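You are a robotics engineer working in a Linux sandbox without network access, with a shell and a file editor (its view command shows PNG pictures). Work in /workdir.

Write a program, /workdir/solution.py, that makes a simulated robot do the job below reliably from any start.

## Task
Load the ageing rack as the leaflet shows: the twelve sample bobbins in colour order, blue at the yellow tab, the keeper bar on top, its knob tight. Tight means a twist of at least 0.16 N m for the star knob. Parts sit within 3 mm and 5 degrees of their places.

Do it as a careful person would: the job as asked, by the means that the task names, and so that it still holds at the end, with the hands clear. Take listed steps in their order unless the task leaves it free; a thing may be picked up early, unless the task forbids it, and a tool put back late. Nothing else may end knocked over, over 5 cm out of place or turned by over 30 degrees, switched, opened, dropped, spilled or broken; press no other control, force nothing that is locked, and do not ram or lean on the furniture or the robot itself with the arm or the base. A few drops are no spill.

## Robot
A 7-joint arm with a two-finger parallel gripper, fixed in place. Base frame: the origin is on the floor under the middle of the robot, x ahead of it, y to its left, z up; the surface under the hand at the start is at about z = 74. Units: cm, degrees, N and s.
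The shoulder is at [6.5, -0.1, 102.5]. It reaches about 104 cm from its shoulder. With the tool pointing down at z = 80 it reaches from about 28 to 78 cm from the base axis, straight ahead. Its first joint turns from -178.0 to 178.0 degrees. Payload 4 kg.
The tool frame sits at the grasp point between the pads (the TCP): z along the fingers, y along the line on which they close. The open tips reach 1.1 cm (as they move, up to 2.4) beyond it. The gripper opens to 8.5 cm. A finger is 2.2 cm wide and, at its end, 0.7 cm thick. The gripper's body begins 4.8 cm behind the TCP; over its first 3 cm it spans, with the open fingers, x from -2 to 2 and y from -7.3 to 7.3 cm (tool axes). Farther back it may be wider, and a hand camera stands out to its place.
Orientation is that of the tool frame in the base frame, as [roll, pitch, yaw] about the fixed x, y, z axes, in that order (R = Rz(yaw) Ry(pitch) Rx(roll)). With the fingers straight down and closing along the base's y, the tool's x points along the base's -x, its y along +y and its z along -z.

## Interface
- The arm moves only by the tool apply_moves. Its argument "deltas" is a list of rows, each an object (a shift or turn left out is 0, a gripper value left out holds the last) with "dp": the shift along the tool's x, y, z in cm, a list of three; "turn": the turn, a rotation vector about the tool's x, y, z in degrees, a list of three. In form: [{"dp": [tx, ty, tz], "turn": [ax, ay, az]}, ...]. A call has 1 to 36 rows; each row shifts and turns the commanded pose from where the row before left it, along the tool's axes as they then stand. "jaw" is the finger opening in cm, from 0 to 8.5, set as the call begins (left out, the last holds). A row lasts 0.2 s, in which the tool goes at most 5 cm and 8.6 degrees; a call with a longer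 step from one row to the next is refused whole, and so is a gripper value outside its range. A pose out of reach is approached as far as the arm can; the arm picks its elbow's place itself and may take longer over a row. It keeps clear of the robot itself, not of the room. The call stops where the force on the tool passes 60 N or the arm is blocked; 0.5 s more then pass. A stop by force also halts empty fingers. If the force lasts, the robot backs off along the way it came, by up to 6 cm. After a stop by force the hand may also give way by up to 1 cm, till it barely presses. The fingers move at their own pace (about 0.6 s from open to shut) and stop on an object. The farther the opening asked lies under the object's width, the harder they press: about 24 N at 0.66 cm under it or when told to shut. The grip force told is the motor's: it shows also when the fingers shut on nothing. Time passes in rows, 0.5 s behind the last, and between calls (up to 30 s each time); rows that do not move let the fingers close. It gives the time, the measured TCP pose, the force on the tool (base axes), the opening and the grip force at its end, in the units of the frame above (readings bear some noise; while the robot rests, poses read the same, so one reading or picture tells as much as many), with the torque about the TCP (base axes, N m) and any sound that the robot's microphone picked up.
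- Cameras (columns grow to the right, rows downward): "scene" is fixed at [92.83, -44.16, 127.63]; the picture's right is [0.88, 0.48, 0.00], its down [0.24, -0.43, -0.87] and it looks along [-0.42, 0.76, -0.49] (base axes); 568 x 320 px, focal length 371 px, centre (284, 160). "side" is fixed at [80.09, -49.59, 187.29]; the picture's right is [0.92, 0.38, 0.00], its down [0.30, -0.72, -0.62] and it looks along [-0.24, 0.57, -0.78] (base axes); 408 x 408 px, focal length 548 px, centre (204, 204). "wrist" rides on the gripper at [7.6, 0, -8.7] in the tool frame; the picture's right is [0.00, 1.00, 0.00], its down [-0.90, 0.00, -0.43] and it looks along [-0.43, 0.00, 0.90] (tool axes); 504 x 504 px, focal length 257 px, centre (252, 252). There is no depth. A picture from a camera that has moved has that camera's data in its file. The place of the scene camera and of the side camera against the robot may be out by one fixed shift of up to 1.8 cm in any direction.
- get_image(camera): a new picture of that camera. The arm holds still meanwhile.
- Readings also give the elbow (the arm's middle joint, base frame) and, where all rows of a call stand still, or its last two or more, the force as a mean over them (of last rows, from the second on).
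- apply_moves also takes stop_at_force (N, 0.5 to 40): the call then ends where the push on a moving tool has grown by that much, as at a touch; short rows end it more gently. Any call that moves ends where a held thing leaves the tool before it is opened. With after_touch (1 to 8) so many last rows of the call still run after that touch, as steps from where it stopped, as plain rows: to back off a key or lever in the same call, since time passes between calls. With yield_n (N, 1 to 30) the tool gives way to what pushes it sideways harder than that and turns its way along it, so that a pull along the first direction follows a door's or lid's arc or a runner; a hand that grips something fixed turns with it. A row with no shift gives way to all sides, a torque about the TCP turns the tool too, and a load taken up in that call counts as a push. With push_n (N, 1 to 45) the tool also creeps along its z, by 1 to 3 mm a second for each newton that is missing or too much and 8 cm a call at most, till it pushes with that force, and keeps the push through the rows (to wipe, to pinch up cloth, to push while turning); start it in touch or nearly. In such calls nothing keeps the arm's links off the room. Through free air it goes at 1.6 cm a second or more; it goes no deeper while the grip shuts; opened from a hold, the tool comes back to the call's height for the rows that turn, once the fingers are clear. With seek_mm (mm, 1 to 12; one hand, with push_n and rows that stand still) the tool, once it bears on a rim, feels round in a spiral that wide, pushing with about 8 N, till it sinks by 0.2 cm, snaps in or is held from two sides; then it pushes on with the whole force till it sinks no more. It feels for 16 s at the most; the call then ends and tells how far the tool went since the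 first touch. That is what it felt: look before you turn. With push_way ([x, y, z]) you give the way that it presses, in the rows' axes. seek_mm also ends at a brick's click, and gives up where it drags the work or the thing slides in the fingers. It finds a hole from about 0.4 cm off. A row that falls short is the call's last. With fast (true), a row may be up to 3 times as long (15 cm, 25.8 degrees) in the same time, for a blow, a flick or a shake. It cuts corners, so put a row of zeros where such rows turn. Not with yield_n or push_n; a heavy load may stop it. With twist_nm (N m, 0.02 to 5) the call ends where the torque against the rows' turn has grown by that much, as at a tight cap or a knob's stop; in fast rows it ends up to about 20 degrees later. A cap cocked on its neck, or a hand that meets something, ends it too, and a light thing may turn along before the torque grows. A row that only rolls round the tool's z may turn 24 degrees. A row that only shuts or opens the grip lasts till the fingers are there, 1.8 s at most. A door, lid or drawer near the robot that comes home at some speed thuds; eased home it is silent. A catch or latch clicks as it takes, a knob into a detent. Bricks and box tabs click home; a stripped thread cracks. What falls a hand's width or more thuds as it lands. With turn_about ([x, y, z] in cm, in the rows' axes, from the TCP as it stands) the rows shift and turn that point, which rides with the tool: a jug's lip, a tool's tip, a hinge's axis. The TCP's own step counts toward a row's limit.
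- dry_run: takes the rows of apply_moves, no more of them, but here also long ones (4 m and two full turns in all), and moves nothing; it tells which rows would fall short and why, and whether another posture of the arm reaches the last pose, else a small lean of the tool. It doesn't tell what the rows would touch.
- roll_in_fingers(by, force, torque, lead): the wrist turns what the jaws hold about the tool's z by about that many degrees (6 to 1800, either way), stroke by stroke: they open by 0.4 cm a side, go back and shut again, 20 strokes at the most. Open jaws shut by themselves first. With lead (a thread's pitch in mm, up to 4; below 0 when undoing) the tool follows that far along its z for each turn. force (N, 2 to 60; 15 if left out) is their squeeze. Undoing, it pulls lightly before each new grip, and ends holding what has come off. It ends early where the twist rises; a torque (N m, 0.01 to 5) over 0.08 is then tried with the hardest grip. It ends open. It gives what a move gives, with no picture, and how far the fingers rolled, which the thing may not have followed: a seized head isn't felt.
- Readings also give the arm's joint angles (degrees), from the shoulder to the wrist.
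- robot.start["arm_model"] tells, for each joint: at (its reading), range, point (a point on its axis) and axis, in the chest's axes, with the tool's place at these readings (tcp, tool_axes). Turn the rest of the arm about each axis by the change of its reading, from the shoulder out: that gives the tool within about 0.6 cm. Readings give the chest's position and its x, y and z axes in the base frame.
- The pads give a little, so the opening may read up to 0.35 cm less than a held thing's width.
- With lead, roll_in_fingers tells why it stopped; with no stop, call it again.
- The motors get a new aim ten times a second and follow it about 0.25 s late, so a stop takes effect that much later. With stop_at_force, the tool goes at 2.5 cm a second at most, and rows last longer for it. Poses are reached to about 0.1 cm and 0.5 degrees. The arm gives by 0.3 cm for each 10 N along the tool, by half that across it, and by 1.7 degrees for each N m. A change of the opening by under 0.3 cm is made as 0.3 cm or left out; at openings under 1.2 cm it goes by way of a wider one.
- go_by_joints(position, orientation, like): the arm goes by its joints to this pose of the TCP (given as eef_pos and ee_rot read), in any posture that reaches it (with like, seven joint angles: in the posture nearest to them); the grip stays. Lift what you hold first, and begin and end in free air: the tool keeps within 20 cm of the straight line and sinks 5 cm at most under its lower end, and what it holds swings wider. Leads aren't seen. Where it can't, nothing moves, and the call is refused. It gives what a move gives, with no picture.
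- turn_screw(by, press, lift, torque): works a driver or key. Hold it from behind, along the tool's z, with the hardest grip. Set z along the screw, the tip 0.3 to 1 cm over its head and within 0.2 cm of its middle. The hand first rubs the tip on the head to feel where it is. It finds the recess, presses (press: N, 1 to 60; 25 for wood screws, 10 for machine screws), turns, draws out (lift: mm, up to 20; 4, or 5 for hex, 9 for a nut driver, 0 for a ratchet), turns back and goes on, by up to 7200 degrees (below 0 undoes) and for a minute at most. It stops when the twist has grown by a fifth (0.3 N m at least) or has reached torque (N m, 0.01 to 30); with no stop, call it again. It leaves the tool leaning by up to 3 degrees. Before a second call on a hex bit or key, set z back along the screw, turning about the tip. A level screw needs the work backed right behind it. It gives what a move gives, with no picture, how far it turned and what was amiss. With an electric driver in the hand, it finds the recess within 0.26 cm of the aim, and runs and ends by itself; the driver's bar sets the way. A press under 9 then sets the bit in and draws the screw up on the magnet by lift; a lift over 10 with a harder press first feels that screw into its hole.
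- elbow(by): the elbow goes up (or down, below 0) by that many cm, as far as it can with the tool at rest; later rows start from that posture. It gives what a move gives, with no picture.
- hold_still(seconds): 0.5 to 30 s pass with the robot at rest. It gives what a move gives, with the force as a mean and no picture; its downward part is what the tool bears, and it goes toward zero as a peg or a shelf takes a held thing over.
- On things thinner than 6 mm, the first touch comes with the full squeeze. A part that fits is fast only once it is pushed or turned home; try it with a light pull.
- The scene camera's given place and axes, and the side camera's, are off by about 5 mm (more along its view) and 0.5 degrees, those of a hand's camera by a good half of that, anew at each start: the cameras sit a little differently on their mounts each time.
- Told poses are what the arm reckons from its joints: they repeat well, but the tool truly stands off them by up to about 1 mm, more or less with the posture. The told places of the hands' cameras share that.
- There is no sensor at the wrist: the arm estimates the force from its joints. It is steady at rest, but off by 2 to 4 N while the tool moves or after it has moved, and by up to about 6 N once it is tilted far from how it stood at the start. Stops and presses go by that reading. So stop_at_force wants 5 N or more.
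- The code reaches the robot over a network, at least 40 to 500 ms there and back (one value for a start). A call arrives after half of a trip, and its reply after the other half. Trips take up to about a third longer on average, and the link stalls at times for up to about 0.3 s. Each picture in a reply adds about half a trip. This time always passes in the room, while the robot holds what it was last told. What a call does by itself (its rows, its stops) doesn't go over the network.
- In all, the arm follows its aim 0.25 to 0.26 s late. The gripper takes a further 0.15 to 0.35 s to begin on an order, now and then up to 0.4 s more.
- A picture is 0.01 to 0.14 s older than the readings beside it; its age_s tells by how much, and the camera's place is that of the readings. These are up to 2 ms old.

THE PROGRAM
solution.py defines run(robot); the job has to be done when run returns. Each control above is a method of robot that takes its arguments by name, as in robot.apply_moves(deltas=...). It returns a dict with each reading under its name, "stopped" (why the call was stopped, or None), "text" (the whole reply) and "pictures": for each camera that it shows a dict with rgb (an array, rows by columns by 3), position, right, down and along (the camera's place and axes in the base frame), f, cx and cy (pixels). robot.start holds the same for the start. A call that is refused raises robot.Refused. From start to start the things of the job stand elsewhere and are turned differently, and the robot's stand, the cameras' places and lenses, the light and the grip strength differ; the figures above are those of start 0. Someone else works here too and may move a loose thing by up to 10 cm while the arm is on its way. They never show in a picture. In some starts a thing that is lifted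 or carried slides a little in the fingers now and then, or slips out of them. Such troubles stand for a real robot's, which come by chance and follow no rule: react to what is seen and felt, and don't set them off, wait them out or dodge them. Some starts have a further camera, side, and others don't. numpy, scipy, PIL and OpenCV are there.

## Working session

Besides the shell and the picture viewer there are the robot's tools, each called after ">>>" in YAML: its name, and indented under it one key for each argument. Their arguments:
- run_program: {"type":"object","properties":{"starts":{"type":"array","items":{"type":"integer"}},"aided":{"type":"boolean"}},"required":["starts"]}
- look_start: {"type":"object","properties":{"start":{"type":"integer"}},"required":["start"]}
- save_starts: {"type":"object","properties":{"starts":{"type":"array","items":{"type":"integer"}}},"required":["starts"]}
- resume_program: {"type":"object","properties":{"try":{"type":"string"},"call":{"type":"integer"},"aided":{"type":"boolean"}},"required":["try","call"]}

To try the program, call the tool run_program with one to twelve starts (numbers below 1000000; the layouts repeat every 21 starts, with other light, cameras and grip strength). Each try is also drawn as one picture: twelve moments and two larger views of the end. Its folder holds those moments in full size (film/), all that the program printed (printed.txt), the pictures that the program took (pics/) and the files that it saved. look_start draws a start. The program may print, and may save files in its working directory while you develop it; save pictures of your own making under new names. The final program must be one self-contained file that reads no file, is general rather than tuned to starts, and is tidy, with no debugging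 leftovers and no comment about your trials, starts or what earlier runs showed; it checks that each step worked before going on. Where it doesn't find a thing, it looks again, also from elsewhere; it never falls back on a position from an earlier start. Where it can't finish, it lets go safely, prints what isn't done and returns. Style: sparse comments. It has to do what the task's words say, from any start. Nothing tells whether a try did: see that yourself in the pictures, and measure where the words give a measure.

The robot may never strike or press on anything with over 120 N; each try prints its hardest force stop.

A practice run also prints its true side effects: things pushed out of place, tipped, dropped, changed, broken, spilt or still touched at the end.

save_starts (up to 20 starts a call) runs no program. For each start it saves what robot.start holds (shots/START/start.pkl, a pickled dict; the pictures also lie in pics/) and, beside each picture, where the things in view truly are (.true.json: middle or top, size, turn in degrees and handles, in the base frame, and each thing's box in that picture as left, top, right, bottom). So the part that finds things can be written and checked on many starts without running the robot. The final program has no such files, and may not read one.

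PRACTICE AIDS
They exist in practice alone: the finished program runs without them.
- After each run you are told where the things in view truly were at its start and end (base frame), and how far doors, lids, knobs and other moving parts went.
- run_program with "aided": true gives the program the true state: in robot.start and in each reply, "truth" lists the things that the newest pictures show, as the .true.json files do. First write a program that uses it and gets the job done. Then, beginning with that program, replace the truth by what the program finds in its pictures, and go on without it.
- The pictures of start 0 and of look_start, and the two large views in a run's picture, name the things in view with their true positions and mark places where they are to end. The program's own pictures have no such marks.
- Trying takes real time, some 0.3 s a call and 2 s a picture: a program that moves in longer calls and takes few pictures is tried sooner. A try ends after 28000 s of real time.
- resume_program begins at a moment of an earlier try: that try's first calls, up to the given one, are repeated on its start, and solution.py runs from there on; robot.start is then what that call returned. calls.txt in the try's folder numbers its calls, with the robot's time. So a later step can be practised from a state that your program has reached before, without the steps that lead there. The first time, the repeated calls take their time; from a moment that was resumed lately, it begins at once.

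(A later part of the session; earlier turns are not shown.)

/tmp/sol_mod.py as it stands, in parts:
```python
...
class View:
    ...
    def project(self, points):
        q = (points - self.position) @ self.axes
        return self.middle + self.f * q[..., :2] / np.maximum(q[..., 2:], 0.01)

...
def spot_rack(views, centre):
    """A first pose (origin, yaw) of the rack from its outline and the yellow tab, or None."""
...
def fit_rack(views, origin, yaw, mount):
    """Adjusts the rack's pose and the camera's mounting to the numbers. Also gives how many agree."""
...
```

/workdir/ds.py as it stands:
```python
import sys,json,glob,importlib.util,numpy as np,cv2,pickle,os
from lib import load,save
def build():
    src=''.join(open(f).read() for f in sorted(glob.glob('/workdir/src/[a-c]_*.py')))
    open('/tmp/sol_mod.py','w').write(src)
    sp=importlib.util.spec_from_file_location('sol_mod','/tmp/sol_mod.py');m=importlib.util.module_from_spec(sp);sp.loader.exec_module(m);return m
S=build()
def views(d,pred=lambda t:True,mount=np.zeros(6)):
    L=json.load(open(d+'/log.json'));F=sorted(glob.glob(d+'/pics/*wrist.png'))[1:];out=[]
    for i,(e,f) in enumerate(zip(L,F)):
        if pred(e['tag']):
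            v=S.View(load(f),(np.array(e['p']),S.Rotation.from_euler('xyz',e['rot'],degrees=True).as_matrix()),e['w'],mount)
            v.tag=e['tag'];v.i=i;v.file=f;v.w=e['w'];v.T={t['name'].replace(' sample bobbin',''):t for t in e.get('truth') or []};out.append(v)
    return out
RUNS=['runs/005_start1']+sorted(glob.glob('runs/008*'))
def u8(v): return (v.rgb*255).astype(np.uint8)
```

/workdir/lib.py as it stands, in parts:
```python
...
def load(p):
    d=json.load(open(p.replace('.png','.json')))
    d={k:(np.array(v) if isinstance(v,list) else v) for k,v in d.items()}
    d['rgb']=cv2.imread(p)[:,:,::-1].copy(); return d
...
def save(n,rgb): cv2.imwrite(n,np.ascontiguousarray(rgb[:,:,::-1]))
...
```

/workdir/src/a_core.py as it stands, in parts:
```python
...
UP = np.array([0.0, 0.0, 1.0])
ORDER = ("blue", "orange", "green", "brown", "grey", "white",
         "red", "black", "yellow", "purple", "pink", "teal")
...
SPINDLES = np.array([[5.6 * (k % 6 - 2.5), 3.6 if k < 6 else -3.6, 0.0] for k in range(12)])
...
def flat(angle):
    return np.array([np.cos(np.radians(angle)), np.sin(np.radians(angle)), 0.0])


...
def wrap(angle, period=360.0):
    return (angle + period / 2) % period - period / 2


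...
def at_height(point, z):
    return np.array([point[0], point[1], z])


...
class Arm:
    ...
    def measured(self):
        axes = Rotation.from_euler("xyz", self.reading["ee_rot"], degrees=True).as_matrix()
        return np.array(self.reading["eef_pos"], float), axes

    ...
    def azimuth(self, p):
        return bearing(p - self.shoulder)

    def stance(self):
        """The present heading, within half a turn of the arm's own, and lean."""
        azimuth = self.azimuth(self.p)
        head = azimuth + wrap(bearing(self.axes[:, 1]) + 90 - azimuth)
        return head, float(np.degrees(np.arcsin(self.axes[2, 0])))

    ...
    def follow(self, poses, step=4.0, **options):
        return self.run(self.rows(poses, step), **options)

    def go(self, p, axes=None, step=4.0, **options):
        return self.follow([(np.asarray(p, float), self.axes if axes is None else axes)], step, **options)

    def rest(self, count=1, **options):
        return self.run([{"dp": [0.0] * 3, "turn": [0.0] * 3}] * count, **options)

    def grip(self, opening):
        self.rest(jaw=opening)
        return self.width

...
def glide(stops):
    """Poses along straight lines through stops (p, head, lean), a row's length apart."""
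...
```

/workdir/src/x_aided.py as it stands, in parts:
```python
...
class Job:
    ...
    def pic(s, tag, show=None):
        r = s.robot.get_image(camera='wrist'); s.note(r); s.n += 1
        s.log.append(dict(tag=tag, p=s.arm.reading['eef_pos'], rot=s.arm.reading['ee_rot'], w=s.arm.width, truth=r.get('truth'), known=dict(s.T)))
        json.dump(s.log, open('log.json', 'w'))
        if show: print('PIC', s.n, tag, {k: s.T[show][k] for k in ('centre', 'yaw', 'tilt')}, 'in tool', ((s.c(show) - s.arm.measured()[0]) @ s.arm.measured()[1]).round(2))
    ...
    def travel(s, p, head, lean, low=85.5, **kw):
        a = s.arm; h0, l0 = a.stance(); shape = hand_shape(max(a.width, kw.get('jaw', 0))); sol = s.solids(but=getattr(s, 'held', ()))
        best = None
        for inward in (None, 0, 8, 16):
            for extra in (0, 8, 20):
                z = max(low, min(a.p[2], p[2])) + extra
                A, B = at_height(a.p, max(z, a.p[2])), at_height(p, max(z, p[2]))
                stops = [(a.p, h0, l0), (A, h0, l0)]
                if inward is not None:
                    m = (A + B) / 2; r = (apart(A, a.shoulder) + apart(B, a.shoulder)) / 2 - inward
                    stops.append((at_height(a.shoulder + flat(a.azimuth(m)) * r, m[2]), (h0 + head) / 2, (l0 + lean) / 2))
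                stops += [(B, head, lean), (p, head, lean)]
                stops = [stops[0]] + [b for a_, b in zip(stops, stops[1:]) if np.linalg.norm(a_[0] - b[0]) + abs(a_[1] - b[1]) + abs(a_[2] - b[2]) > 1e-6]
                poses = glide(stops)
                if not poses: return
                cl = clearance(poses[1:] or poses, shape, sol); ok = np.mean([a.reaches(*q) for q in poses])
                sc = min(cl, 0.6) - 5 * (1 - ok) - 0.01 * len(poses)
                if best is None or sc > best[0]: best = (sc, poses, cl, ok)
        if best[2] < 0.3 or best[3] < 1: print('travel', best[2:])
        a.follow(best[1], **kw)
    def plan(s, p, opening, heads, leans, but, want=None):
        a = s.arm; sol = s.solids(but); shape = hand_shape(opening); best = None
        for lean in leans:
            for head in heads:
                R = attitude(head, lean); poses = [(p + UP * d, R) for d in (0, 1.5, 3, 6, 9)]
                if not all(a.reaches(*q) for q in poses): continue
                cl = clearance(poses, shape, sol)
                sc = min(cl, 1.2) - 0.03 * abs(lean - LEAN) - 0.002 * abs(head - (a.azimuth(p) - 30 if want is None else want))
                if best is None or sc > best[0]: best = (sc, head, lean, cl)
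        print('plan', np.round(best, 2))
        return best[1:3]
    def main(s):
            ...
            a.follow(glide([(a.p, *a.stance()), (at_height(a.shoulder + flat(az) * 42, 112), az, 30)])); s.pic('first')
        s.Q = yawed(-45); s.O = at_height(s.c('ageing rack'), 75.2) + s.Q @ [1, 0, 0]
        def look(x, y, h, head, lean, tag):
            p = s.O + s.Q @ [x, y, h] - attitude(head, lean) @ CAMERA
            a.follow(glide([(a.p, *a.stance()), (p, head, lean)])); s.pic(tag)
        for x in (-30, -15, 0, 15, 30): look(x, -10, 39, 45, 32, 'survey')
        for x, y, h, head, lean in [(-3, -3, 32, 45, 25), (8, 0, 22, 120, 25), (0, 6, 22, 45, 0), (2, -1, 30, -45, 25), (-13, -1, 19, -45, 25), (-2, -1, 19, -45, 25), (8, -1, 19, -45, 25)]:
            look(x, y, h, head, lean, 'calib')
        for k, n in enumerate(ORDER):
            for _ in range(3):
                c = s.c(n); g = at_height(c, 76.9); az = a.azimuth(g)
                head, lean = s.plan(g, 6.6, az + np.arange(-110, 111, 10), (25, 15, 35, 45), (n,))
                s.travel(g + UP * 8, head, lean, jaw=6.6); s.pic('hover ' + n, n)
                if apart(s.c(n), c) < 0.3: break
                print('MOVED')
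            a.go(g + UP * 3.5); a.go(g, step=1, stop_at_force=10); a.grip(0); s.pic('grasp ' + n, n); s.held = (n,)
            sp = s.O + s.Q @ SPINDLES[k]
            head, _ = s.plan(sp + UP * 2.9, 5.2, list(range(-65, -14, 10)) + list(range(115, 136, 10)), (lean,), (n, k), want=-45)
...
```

View /workdir/v/a.png

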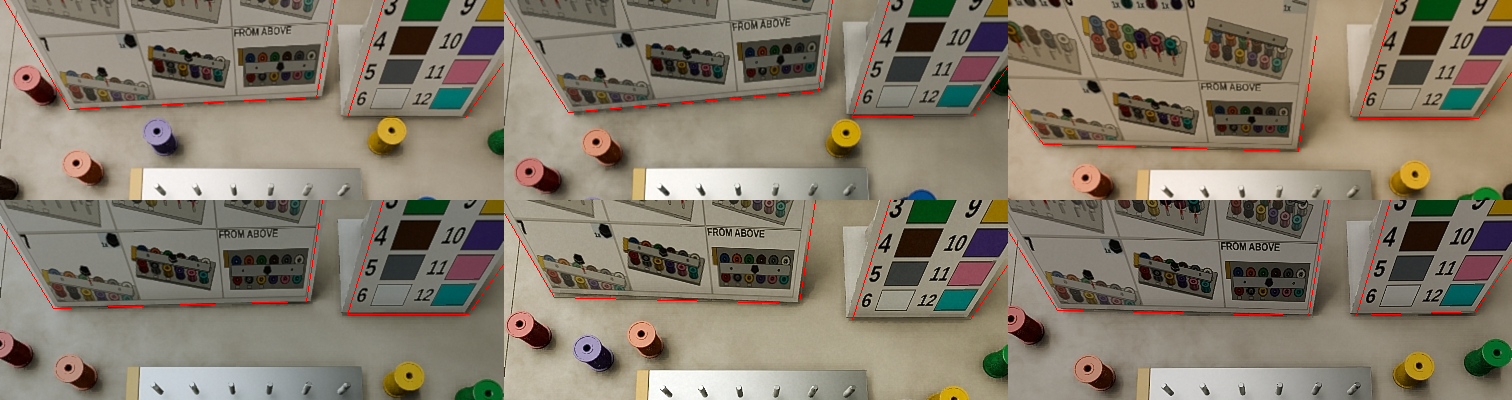

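```bash
cd /workdir && cat > src/z_trace.py <<'E'


TRACE = open("trace.txt", "w")


def note(*words):
    print(*words, file=TRACE, flush=True)


def trace(arm, options):
    l = arm.reading
    p, R = arm.measured()
    skip = ('clock','eef_pos','ee_rot','contact_force','moment','gripper_width','grip_force','joint angles','elbow','chest position','chest axes',"joints allow a turn about the tool's z of", 'mean force')
    extra = [x[:200] for x in l['text'].split('\n') if x.split(':')[0] not in skip]
    note('  .', l['clock'], arm.p.round(2), 'hl', np.round(arm.stance()), 'err', (p - arm.p).round(2), Rotation.from_matrix(R @ arm.axes.T).as_rotvec(degrees=True).round(1),
          'q', np.round(l['joint angles']).astype(int), 'F', l['contact_force'], 'w', l['gripper_width'], l['grip_force'], options, *extra)
E
python - <<'E'
s=open('src/x_aided.py').read()
a=s.index("        for k, n in enumerate(ORDER):\n            for _ in range(3):")
s=s[:a]+'''        rng = np.random.default_rng(int(s.O[0] * 100))
        def around(n):
            at = a.p.copy(); a.rest(4); a.go(a.p + UP * 10, jaw=8.5)
            x, y, _ = (at - s.O) @ s.Q
            for dx, dy in ((-8, -11), (8, -11), (7, 1), (-7, 1)): look(x + dx, min(y + dy, 8), 27, 45, 25, 'lost ' + n)
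            print(n, ((s.c(n) - s.O) @ s.Q).round(1), s.T[n]['tilt'], s.T[n]['yaw'])
        def drop(goal, head, lean, z, share):
            a.go(at_height(a.p, z), step=2)
            poses = glide([(a.p, *a.stance()), (at_height(goal, z), head, lean)]); m = max(1, int(len(poses) * share))
            a.follow(poses[:m]); a.follow(poses[m:m + 3] or poses[-1:], jaw=6.5); s.held = ()
        for k, n in enumerate(ORDER):
            c = s.c(n); g = at_height(c, 76.9); az = a.azimuth(g)
            if s.T[n]['tilt'] > 5: continue
            tip = k in (5, 7, 10)
            head, lean = s.plan(g, 6.6, az + np.arange(-110, 111, 10), (25, 15, 35, 45), (n,))
            s.travel(g + UP * 8, head, lean, jaw=6.6); s.pic('hover ' + n)
            a.go(g + UP * 3.5); a.go(g, step=1, stop_at_force=10); a.grip(0); s.held = (n,)
            sp = s.O + s.Q @ SPINDLES[k]
            if k in (0, 2):
                s.travel(sp + UP * 7.2, -45, lean); a.go(a.p - UP * 4.6, step=0.4, stop_at_force=7); a.grip(5.2); s.held = (); a.go(a.p + UP * 8, step=2); continue
            if tip: a.go(a.p + UP * 8); drop(a.p + (sp - a.p) * 0.2, head, lean - 58, 84.9, 0.99)
            else: drop(sp, -45, lean, rng.choice([83.2, 85.2]), rng.uniform(0.5, 0.85))
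            around(n)
        n = 'star knob'
        c = s.c(n); g = at_height(c, 76.7); az = a.azimuth(g)
        head, lean = s.plan(g, 6.0, az + np.arange(-110, 111, 10), (0,), (n,))
        s.travel(g + UP * 8, head, 0, jaw=6.0); a.go(g, step=1, stop_at_force=10); a.grip(0); a.go(a.p + UP * 9)
        drop(a.p + (s.O - a.p) * 0.2, a.azimuth(a.p), rng.choice([50, 70]), 85.5, 0.99); around(n)
        n = 'keeper bar'
        c = s.c(n); head = -45 + wrap(s.T[n]['yaw'] + 45, 180); g = at_height(c, 77.37) - flat(head) * 0.3
        s.travel(g + UP * 8, head, 25, jaw=6.6); a.go(g, step=1, stop_at_force=10); a.grip(0)
        drop(s.O, -45, 25, 84, rng.uniform(0.2, 0.6)); around(n)


def run(robot):
    Job(robot).main()
'''
s=s.replace("print('plan'","note('plan'").replace("print('travel'","note('travel'")
open('src/x_drop.py','w').write(s)
E
cat src/a_core.py src/x_drop.py src/z_trace.py > solution.py
```

```text
(no output)
```

>>> run_program:
  starts: [1,6,16]
  aided: true

```text
start 1: the program ran to its end; ended at 407 s after 261 calls; force stops 0; side effects: none; picture: runs/009_start1/film.png
truly, at the start (base frame, cm): blue sample bobbin middle [70.7, 11.5, 75.8], turned -144.0 degrees; orange sample bobbin middle [38.8, 53.7, 75.8], turned 125.0 degrees; green sample bobbin middle [90.6, 9.4, 75.8], turned -115.0 degrees; brown sample bobbin middle [27.1, 61.4, 75.8], turned -168.0 degrees; grey sample bobbin middle [60.3, -1.4, 75.8], turned -88.0 degrees; white sample bobbin middle [23.5, 40.4, 75.8], turned -64.0 degrees; red sample bobbin middle [42.4, 70.0, 75.8], turned 124.0 degrees; black sample bobbin middle [74.6, 0.1, 75.8], turned 96.0 degrees; yellow sample bobbin middle [76.4, 23.6, 75.8], turned -120.0 degrees;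 purple sample bobbin middle [50.9, 48.9, 75.8], turned -147.0 degrees; pink sample bobbin middle [65.3, 6.0, 75.8], turned -8.0 degrees; teal sample bobbin middle [17.4, 51.5, 75.8], turned 56.0 degrees; keeper bar middle [38.7, 21.2, 75.6], turned -45.0 degrees; star knob middle [56.1, 7.6, 75.0], turned -151.0 degrees; ageing rack middle [51.6, 30.4, 77.2], turned -45.0 degrees; leaflet middle [66.1, 57.3, 87.3], turned -42.0 degrees
truly, at the end (base frame, cm): 
orange [-12.7   4.5   5.4] 0 77.0
brown [-40.2   4.6   0.6] 0 -168.0
grey [ 27.6 -16.3   0.6] 0 -88.0
white [-27.9 -12.8   0.6] 0 -64.0
red [-35.5  21.5   0.6] 0 124.0
black [36.7 -5.2  0.6] 0 96.0
yellow [21.3 12.7  0.6] 0 -120.0
purple [-14.6  12.6   0.6] 0 -147.0
pink [25.9 -7.6  0.6] 0 -8.0
teal [-40.1  -9.3   0.6] 0 56.0
star knob [ 18.3 -12.9  -0.2] 0 -151.0
keeper bar [ -3.6 -15.6   0.4] 0 -45.0

start 6: the program ran to its end; ended at 381 s after 261 calls; force stops 0; side effects: ar yellow on the floor; ar pink on the floor; picture: runs/009_start6/film.png
truly, at the start (base frame, cm): blue sample bobbin middle [68.6, 17.9, 75.8], turned -19.0 degrees; orange sample bobbin middle [38.8, 59.6, 75.8], turned -96.0 degrees; green sample bobbin middle [83.4, 18.0, 75.8], turned 17.0 degrees; brown sample bobbin middle [21.9, 62.7, 75.8], turned 70.0 degrees; grey sample bobbin middle [67.3, 0.7, 75.8], turned 48.0 degrees; white sample bobbin middle [25.4, 47.5, 75.8], turned 18.0 degrees; red sample bobbin middle [35.8, 74.0, 75.8], turned 111.0 degrees; black sample bobbin middle [73.5, 5.8, 75.8], turned -10.0 degrees; yellow sample bobbin middle [73.8, 24.9, 75.8], turned -167.0 degrees; purple sample bobbin middle [32.5, 53.3, 75.8], turned -148.0 degrees; pink sample bobbin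 middle [61.1, 9.3, 75.8], turned -38.0 degrees; teal sample bobbin middle [16.6, 56.3, 75.8], turned -175.0 degrees; keeper bar middle [38.8, 28.4, 75.6], turned -42.0 degrees; star knob middle [50.0, 7.8, 75.0], turned -93.0 degrees; ageing rack middle [51.6, 37.5, 77.2], turned -45.0 degrees
truly, at the end (base frame, cm): blue sample bobbin middle [44.9, 49.3, 77.0], turned -51.0 degrees; orange sample bobbin middle [53.0, 59.1, 76.2], turned -136.0 degrees; green sample bobbin middle [52.8, 41.3, 77.0], turned -11.0 degrees; brown sample bobbin middle [41.9, 46.3, 77.4], turned -31.0 degrees; grey sample bobbin middle [63.7, 26.4, 77.0], turned 25.0 degrees; white sample bobbin middle [43.7, 61.2, 76.2], turned -129.0 degrees; red sample bobbin middle [37.8, 57.8, 75.8], turned 32.0 degrees; black sample bobbin middle [64.6, 13.7, 75.8], turned -11.0 degrees; yellow sample bobbin middle [63.7, -10.8, 2.2], turned 69.0 degrees; purple sample bobbin middle [50.5, 34.6, 77.4], turned -137.0 degrees; pink sample bobbin middle [49.0, -99.2, 2.2], turned -143.0 degrees; teal sample bobbin middle [52.9, 30.0, 77.3], turned 0.0 degrees; keeper bar middle [43.9, 31.4, 75.6], turned -52.0 degrees; star knob middle [60.5, 13.4, 75.9], turned -159.0 degrees; ageing rack middle [51.5, 37.5, 77.2], turned -45.0 degrees; leaflet middle [63.1, 64.7, 87.3], turned -47.0 degrees
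orange [-15.3  16.3   1. ] 90 -136.0
brown [-13.7  -0.9   2.2] 90 -37.0
grey [15.5  0.8  1.8] 0 25.0
white [-23.3  11.2   1. ] 90 -129.0
red [-25.1   4.6   0.6] 0 32.0
black [24.2 -8.6  0.6] 0 -10.0
yellow [ 1.  -9.9  1. ] 90 49.0
purple [ 0.3 -3.   2.2] 90 -138.0
pink [ 18.  -17.2   1. ] 90 -119.0
teal [ 5.5 -4.7  2.1] 90 2.0
star knob [ 22.3 -10.7   0.7] 90 -159.0
keeper bar [-2.1 -9.8  0.4] 0 -52.0

start 16: the program ran to its end; ended at 380 s after 261 calls; force stops 0; side effects: none; picture: runs/009_start16/film.png
truly, at the start (base frame, cm): blue sample bobbin middle [64.1, 8.9, 75.8], turned -134.0 degrees; orange sample bobbin middle [34.3, 49.8, 75.8], turned -40.0 degrees; green sample bobbin middle [75.1, 3.4, 75.8], turned -38.0 degrees; brown sample bobbin middle [18.8, 56.3, 75.8], turned 105.0 degrees; grey sample bobbin middle [63.1, -10.6, 75.8], turned -154.0 degrees; white sample bobbin middle [18.1, 29.7, 75.8], turned -86.0 degrees; red sample bobbin middle [29.4, 60.0, 75.8], turned 137.0 degrees; black sample bobbin middle [69.4, -5.4, 75.8], turned -176.0 degrees; yellow sample bobbin middle [69.0, 13.3, 75.8], turned 42.0 degrees; purple sample bobbin middle [21.8, 43.2, 75.8], turned 41.0 degrees; pink sample bobbin middle [61.5, -0.5, 75.8], turned 92.0 degrees; teal sample bobbin middle [11.9, 42.5, 75.8], turned 35.0 degrees; keeper bar middle [35.7, 17.3, 75.6], turned -45.0 degrees; star knob middle [48.9, 1.1, 75.0], turned -153.0 degrees; ageing rack middle [48.1, 26.9, 77.2], turned -45.0 degrees; leaflet middle [60.8, 54.3, 87.3], turned -44.0 degrees
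truly, at the end (base frame, cm): 
orange [-9.7  3.5  5.2] 5 -115.0
brown [-16.4  15.8   1. ] 90 41.0
grey [21.4 -2.2  1. ] 90 -132.0
white [-27.6 -13.3   0.6] 0 -85.0
red [-24.8   2.1   0.6] 0 65.0
black [ 46.5 -12.2   1. ] 90 83.0
yellow [ 5.6 -1.4  1.8] 0 19.0
purple [-10.8  -5.    1.8] 0 -8.0
pink [37.1 -4.6  0.6] 0 154.0
teal [ 11.6 -13.9   2.9] 92 -9.0
star knob [ 17.8 -17.7  -0.2] 0 -153.0
keeper bar [ -3.  -15.6   0.4] 0 -45.0
```

View /workdir/runs/009_start1/film.png

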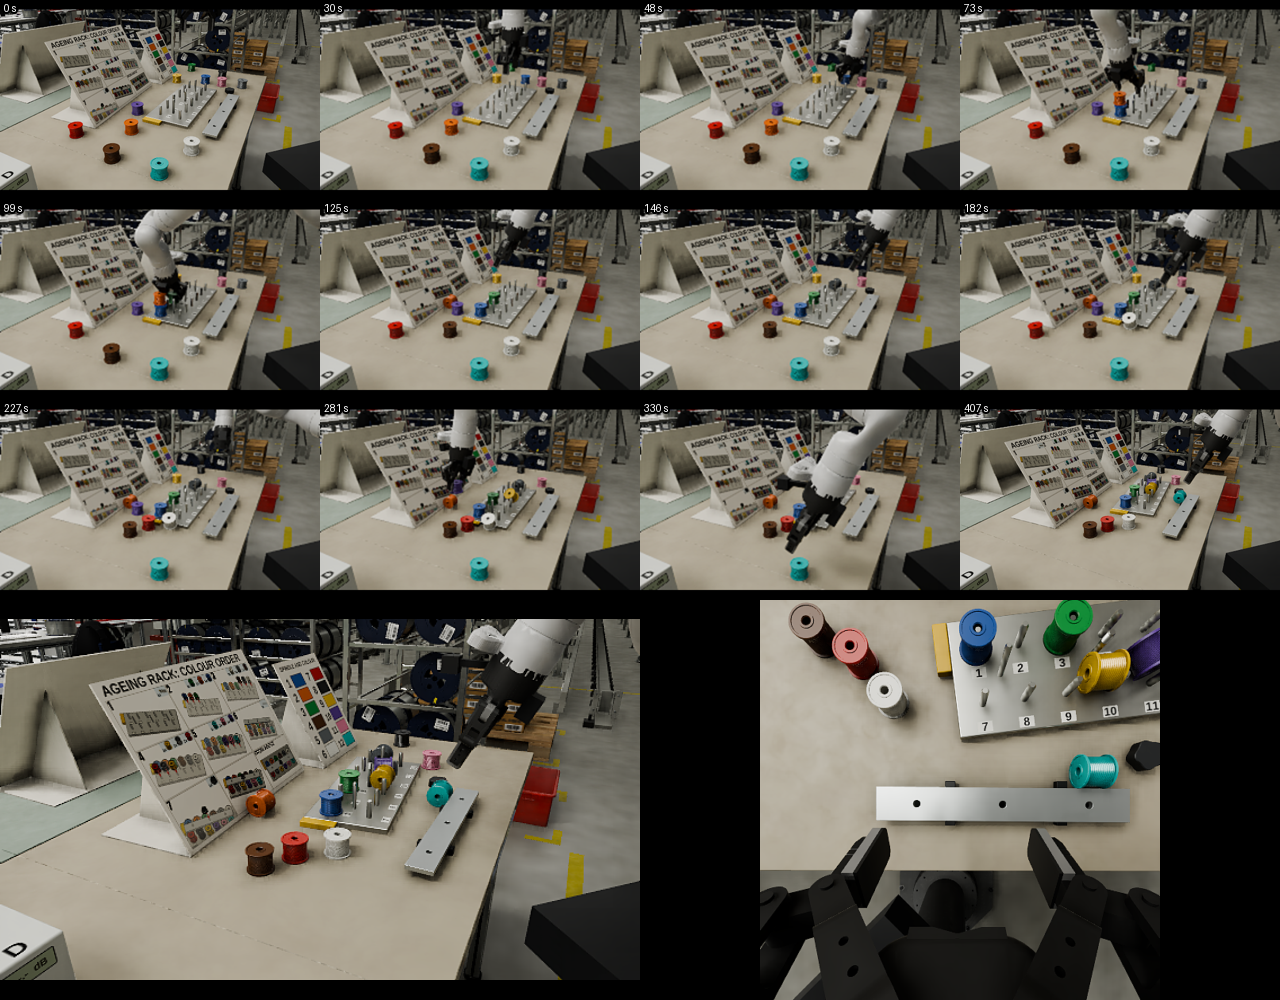

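```bash
cd /workdir && cat > t7.py <<'E'
from ds import *
for d in ['runs/009_start6','runs/009_start16','runs/009_start1']:
    L=json.load(open(d+'/log.json'))
    print(d,''.join(str(min(9,len(e['truth'] or []))) for e in L))
    last={}
    for e in L:
        if e['tag'].startswith('lost'):
            for t in e['truth'] or []:
                n=t['name'].split()[0]
                if t['tilt']>5 and (n not in last or np.linalg.norm(np.subtract(t['centre'],last[n]))>0.15):
                    print('   ',e['tag'],n,t['centre'],t['tilt'],t['yaw'],t['size']);last[n]=t['centre']
E
python t7.py | cut -c1-150 | head -90
```

```text
runs/009_start6 9999999999999999999999999999999999999999999999999999999999999999999999999
    lost orange orange [53.0, 59.1, 76.2] 90 -136.0 [4.4, 4.4, 3.6]
    lost brown brown [42.0, 45.8, 77.4] 90 -37.0 [4.4, 4.4, 3.6]
    lost white brown [42.2, 46.0, 77.4] 90 -31.0 [4.4, 4.4, 3.6]
    lost white white [43.7, 61.2, 76.2] 90 -129.0 [4.4, 4.4, 3.6]
    lost yellow brown [41.9, 46.3, 77.4] 90 -31.0 [4.4, 4.4, 3.6]
    lost yellow yellow [46.0, 29.1, 76.2] 90 49.0 [4.4, 4.4, 3.6]
    lost purple purple [50.4, 34.5, 77.4] 90 -138.0 [4.4, 4.4, 3.6]
    lost pink pink [52.9, 11.9, 76.2] 90 -119.0 [4.4, 4.4, 3.6]
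    lost teal purple [50.5, 34.6, 77.3] 90 -137.0 [4.4, 4.4, 3.6]
    lost teal teal [52.9, 29.6, 77.3] 90 2.0 [4.4, 4.4, 3.6]
    lost star knob pink [51.6, -97.2, 2.2] 90 -143.0 [4.4, 4.4, 3.6]
    lost star knob star [60.5, 13.4, 75.9] 90 -159.0 [3.9, 3.9, 2.0]
    lost star knob pink [49.0, -99.2, 2.2] 90 -143.0 [4.4, 4.4, 3.6]
    lost keeper bar yellow [63.7, -10.8, 2.2] 90 69.0 [4.4, 4.4, 3.6]
    lost keeper bar teal [52.9, 30.0, 77.3] 90 0.0 [4.4, 4.4, 3.6]
runs/009_start16 9999999999999999999999999999999999999999999999999999999999999999900000000
    lost brown orange [45.9, 34.6, 79.5] 19 -98.0 [4.4, 4.4, 3.6]
    lost brown brown [48.4, 49.0, 76.2] 90 41.0 [4.4, 4.4, 3.6]
    lost grey grey [62.4, 9.5, 76.2] 90 -132.0 [4.4, 4.4, 3.6]
    lost black black [73.1, -15.3, 76.2] 90 83.0 [4.4, 4.4, 3.6]
    lost teal teal [47.2, 8.2, 78.1] 92 -9.0 [4.4, 4.4, 3.6]
runs/009_start1 9999999999999999999990000000000000000000000000000000000000000000000000000
```

```bash
cd /workdir && cat > t8.py <<'E'
from ds import *
ims=[]
for d in ['runs/009_start1','runs/009_start6','runs/009_start16']:
    V=views(d,lambda t:t.startswith('lost'))
    for v in V[::4]:
        if v.tag.split()[1] in ('grey','white','yellow','purple','teal','star'):
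            im=u8(v)[:300,100:].copy();cv2.putText(im,d[-2:]+v.tag[4:],(3,20),0,.6,(255,0,0),2);ims.append(im)
save('v/a.png',cv2.resize(np.vstack([np.hstack(ims[k:k+6]) for k in (0,6,12)]),None,fx=.8,fy=.8,interpolation=cv2.INTER_AREA))
E
python t8.py
```

```text
(no output)
```

View /workdir/v/a.png

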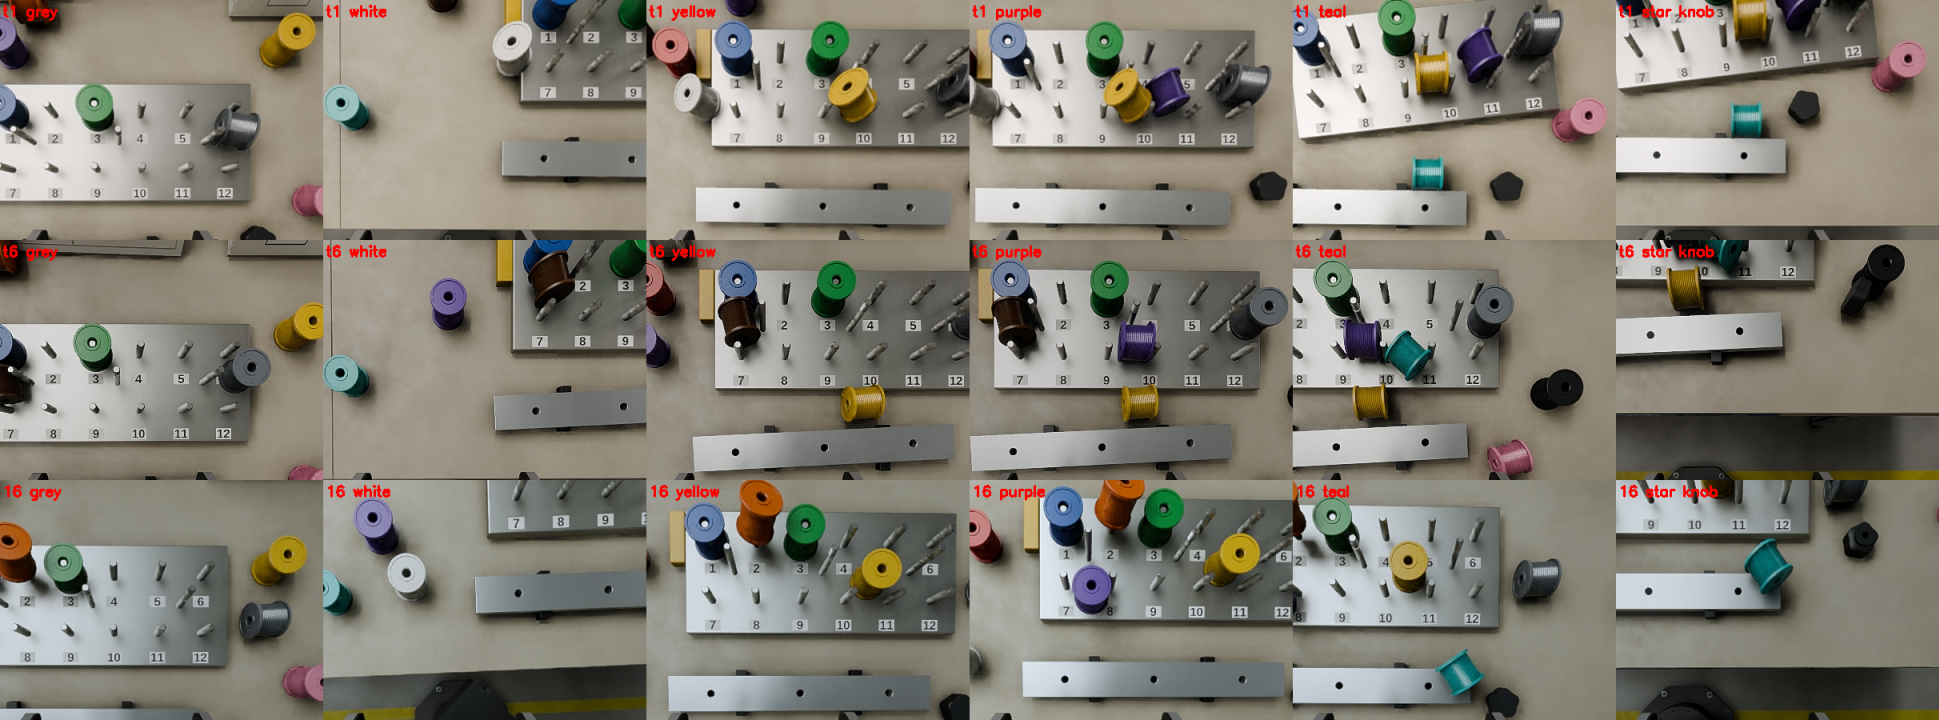

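```bash
cd /workdir && cat > t9.py <<'E'
from ds import *
cal=pickle.load(open('cal.pkl','rb'))
for d in ['runs/009_start1','runs/009_start6','runs/009_start16']:
    V=views(d,lambda t:t in('first','survey','calib'));r=S.spot_rack(V[:1],S.flat(35)*55);o,y,m,n=S.fit_rack(V[1:],r[0],r[1],np.zeros(6));cal[d]=(o,y,m)
pickle.dump(cal,open('cal.pkl','wb'))
def crop(v,c,r=45):
    x,y=v.project(np.array(c));im=cv2.getRectSubPix(u8(v),(2*r,2*r),(x,y));return cv2.resize((255*(im/255.)**.55).astype(np.uint8),(300,300),interpolation=cv2.INTER_CUBIC)
R=[]
d='runs/009_start6';V=views(d,lambda t:t.startswith('lost'),cal[d][2]);R.append([crop(v,[60.5,13.4,75.9],36) for v in V if 'star' in v.tag]+[crop(v,[46,29.1,76.2],40) for v in V if 'yellow' in v.tag][:2])
d='runs/009_start16';V=views(d,lambda t:t.startswith('lost'),cal[d][2]);o=cal[d][0];v=[v for v in V if 'star' in v.tag][0]
ray=v.axes@np.r_[(np.array([100+(1860-1616)/.8,(542-480)/.8])-v.middle)/v.f,1];c=v.position+ray*(75-v.position[2])/ray[2]
R.append([crop(v,c,36) for v in V if 'star' in v.tag]+[crop(v,[62.4,9.5,76.2],40) for v in V if 'grey' in v.tag][:2])
save('v/a.png',np.vstack([np.hstack(r) for r in R]))
E
python t9.py
```

```text
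(no output)
```

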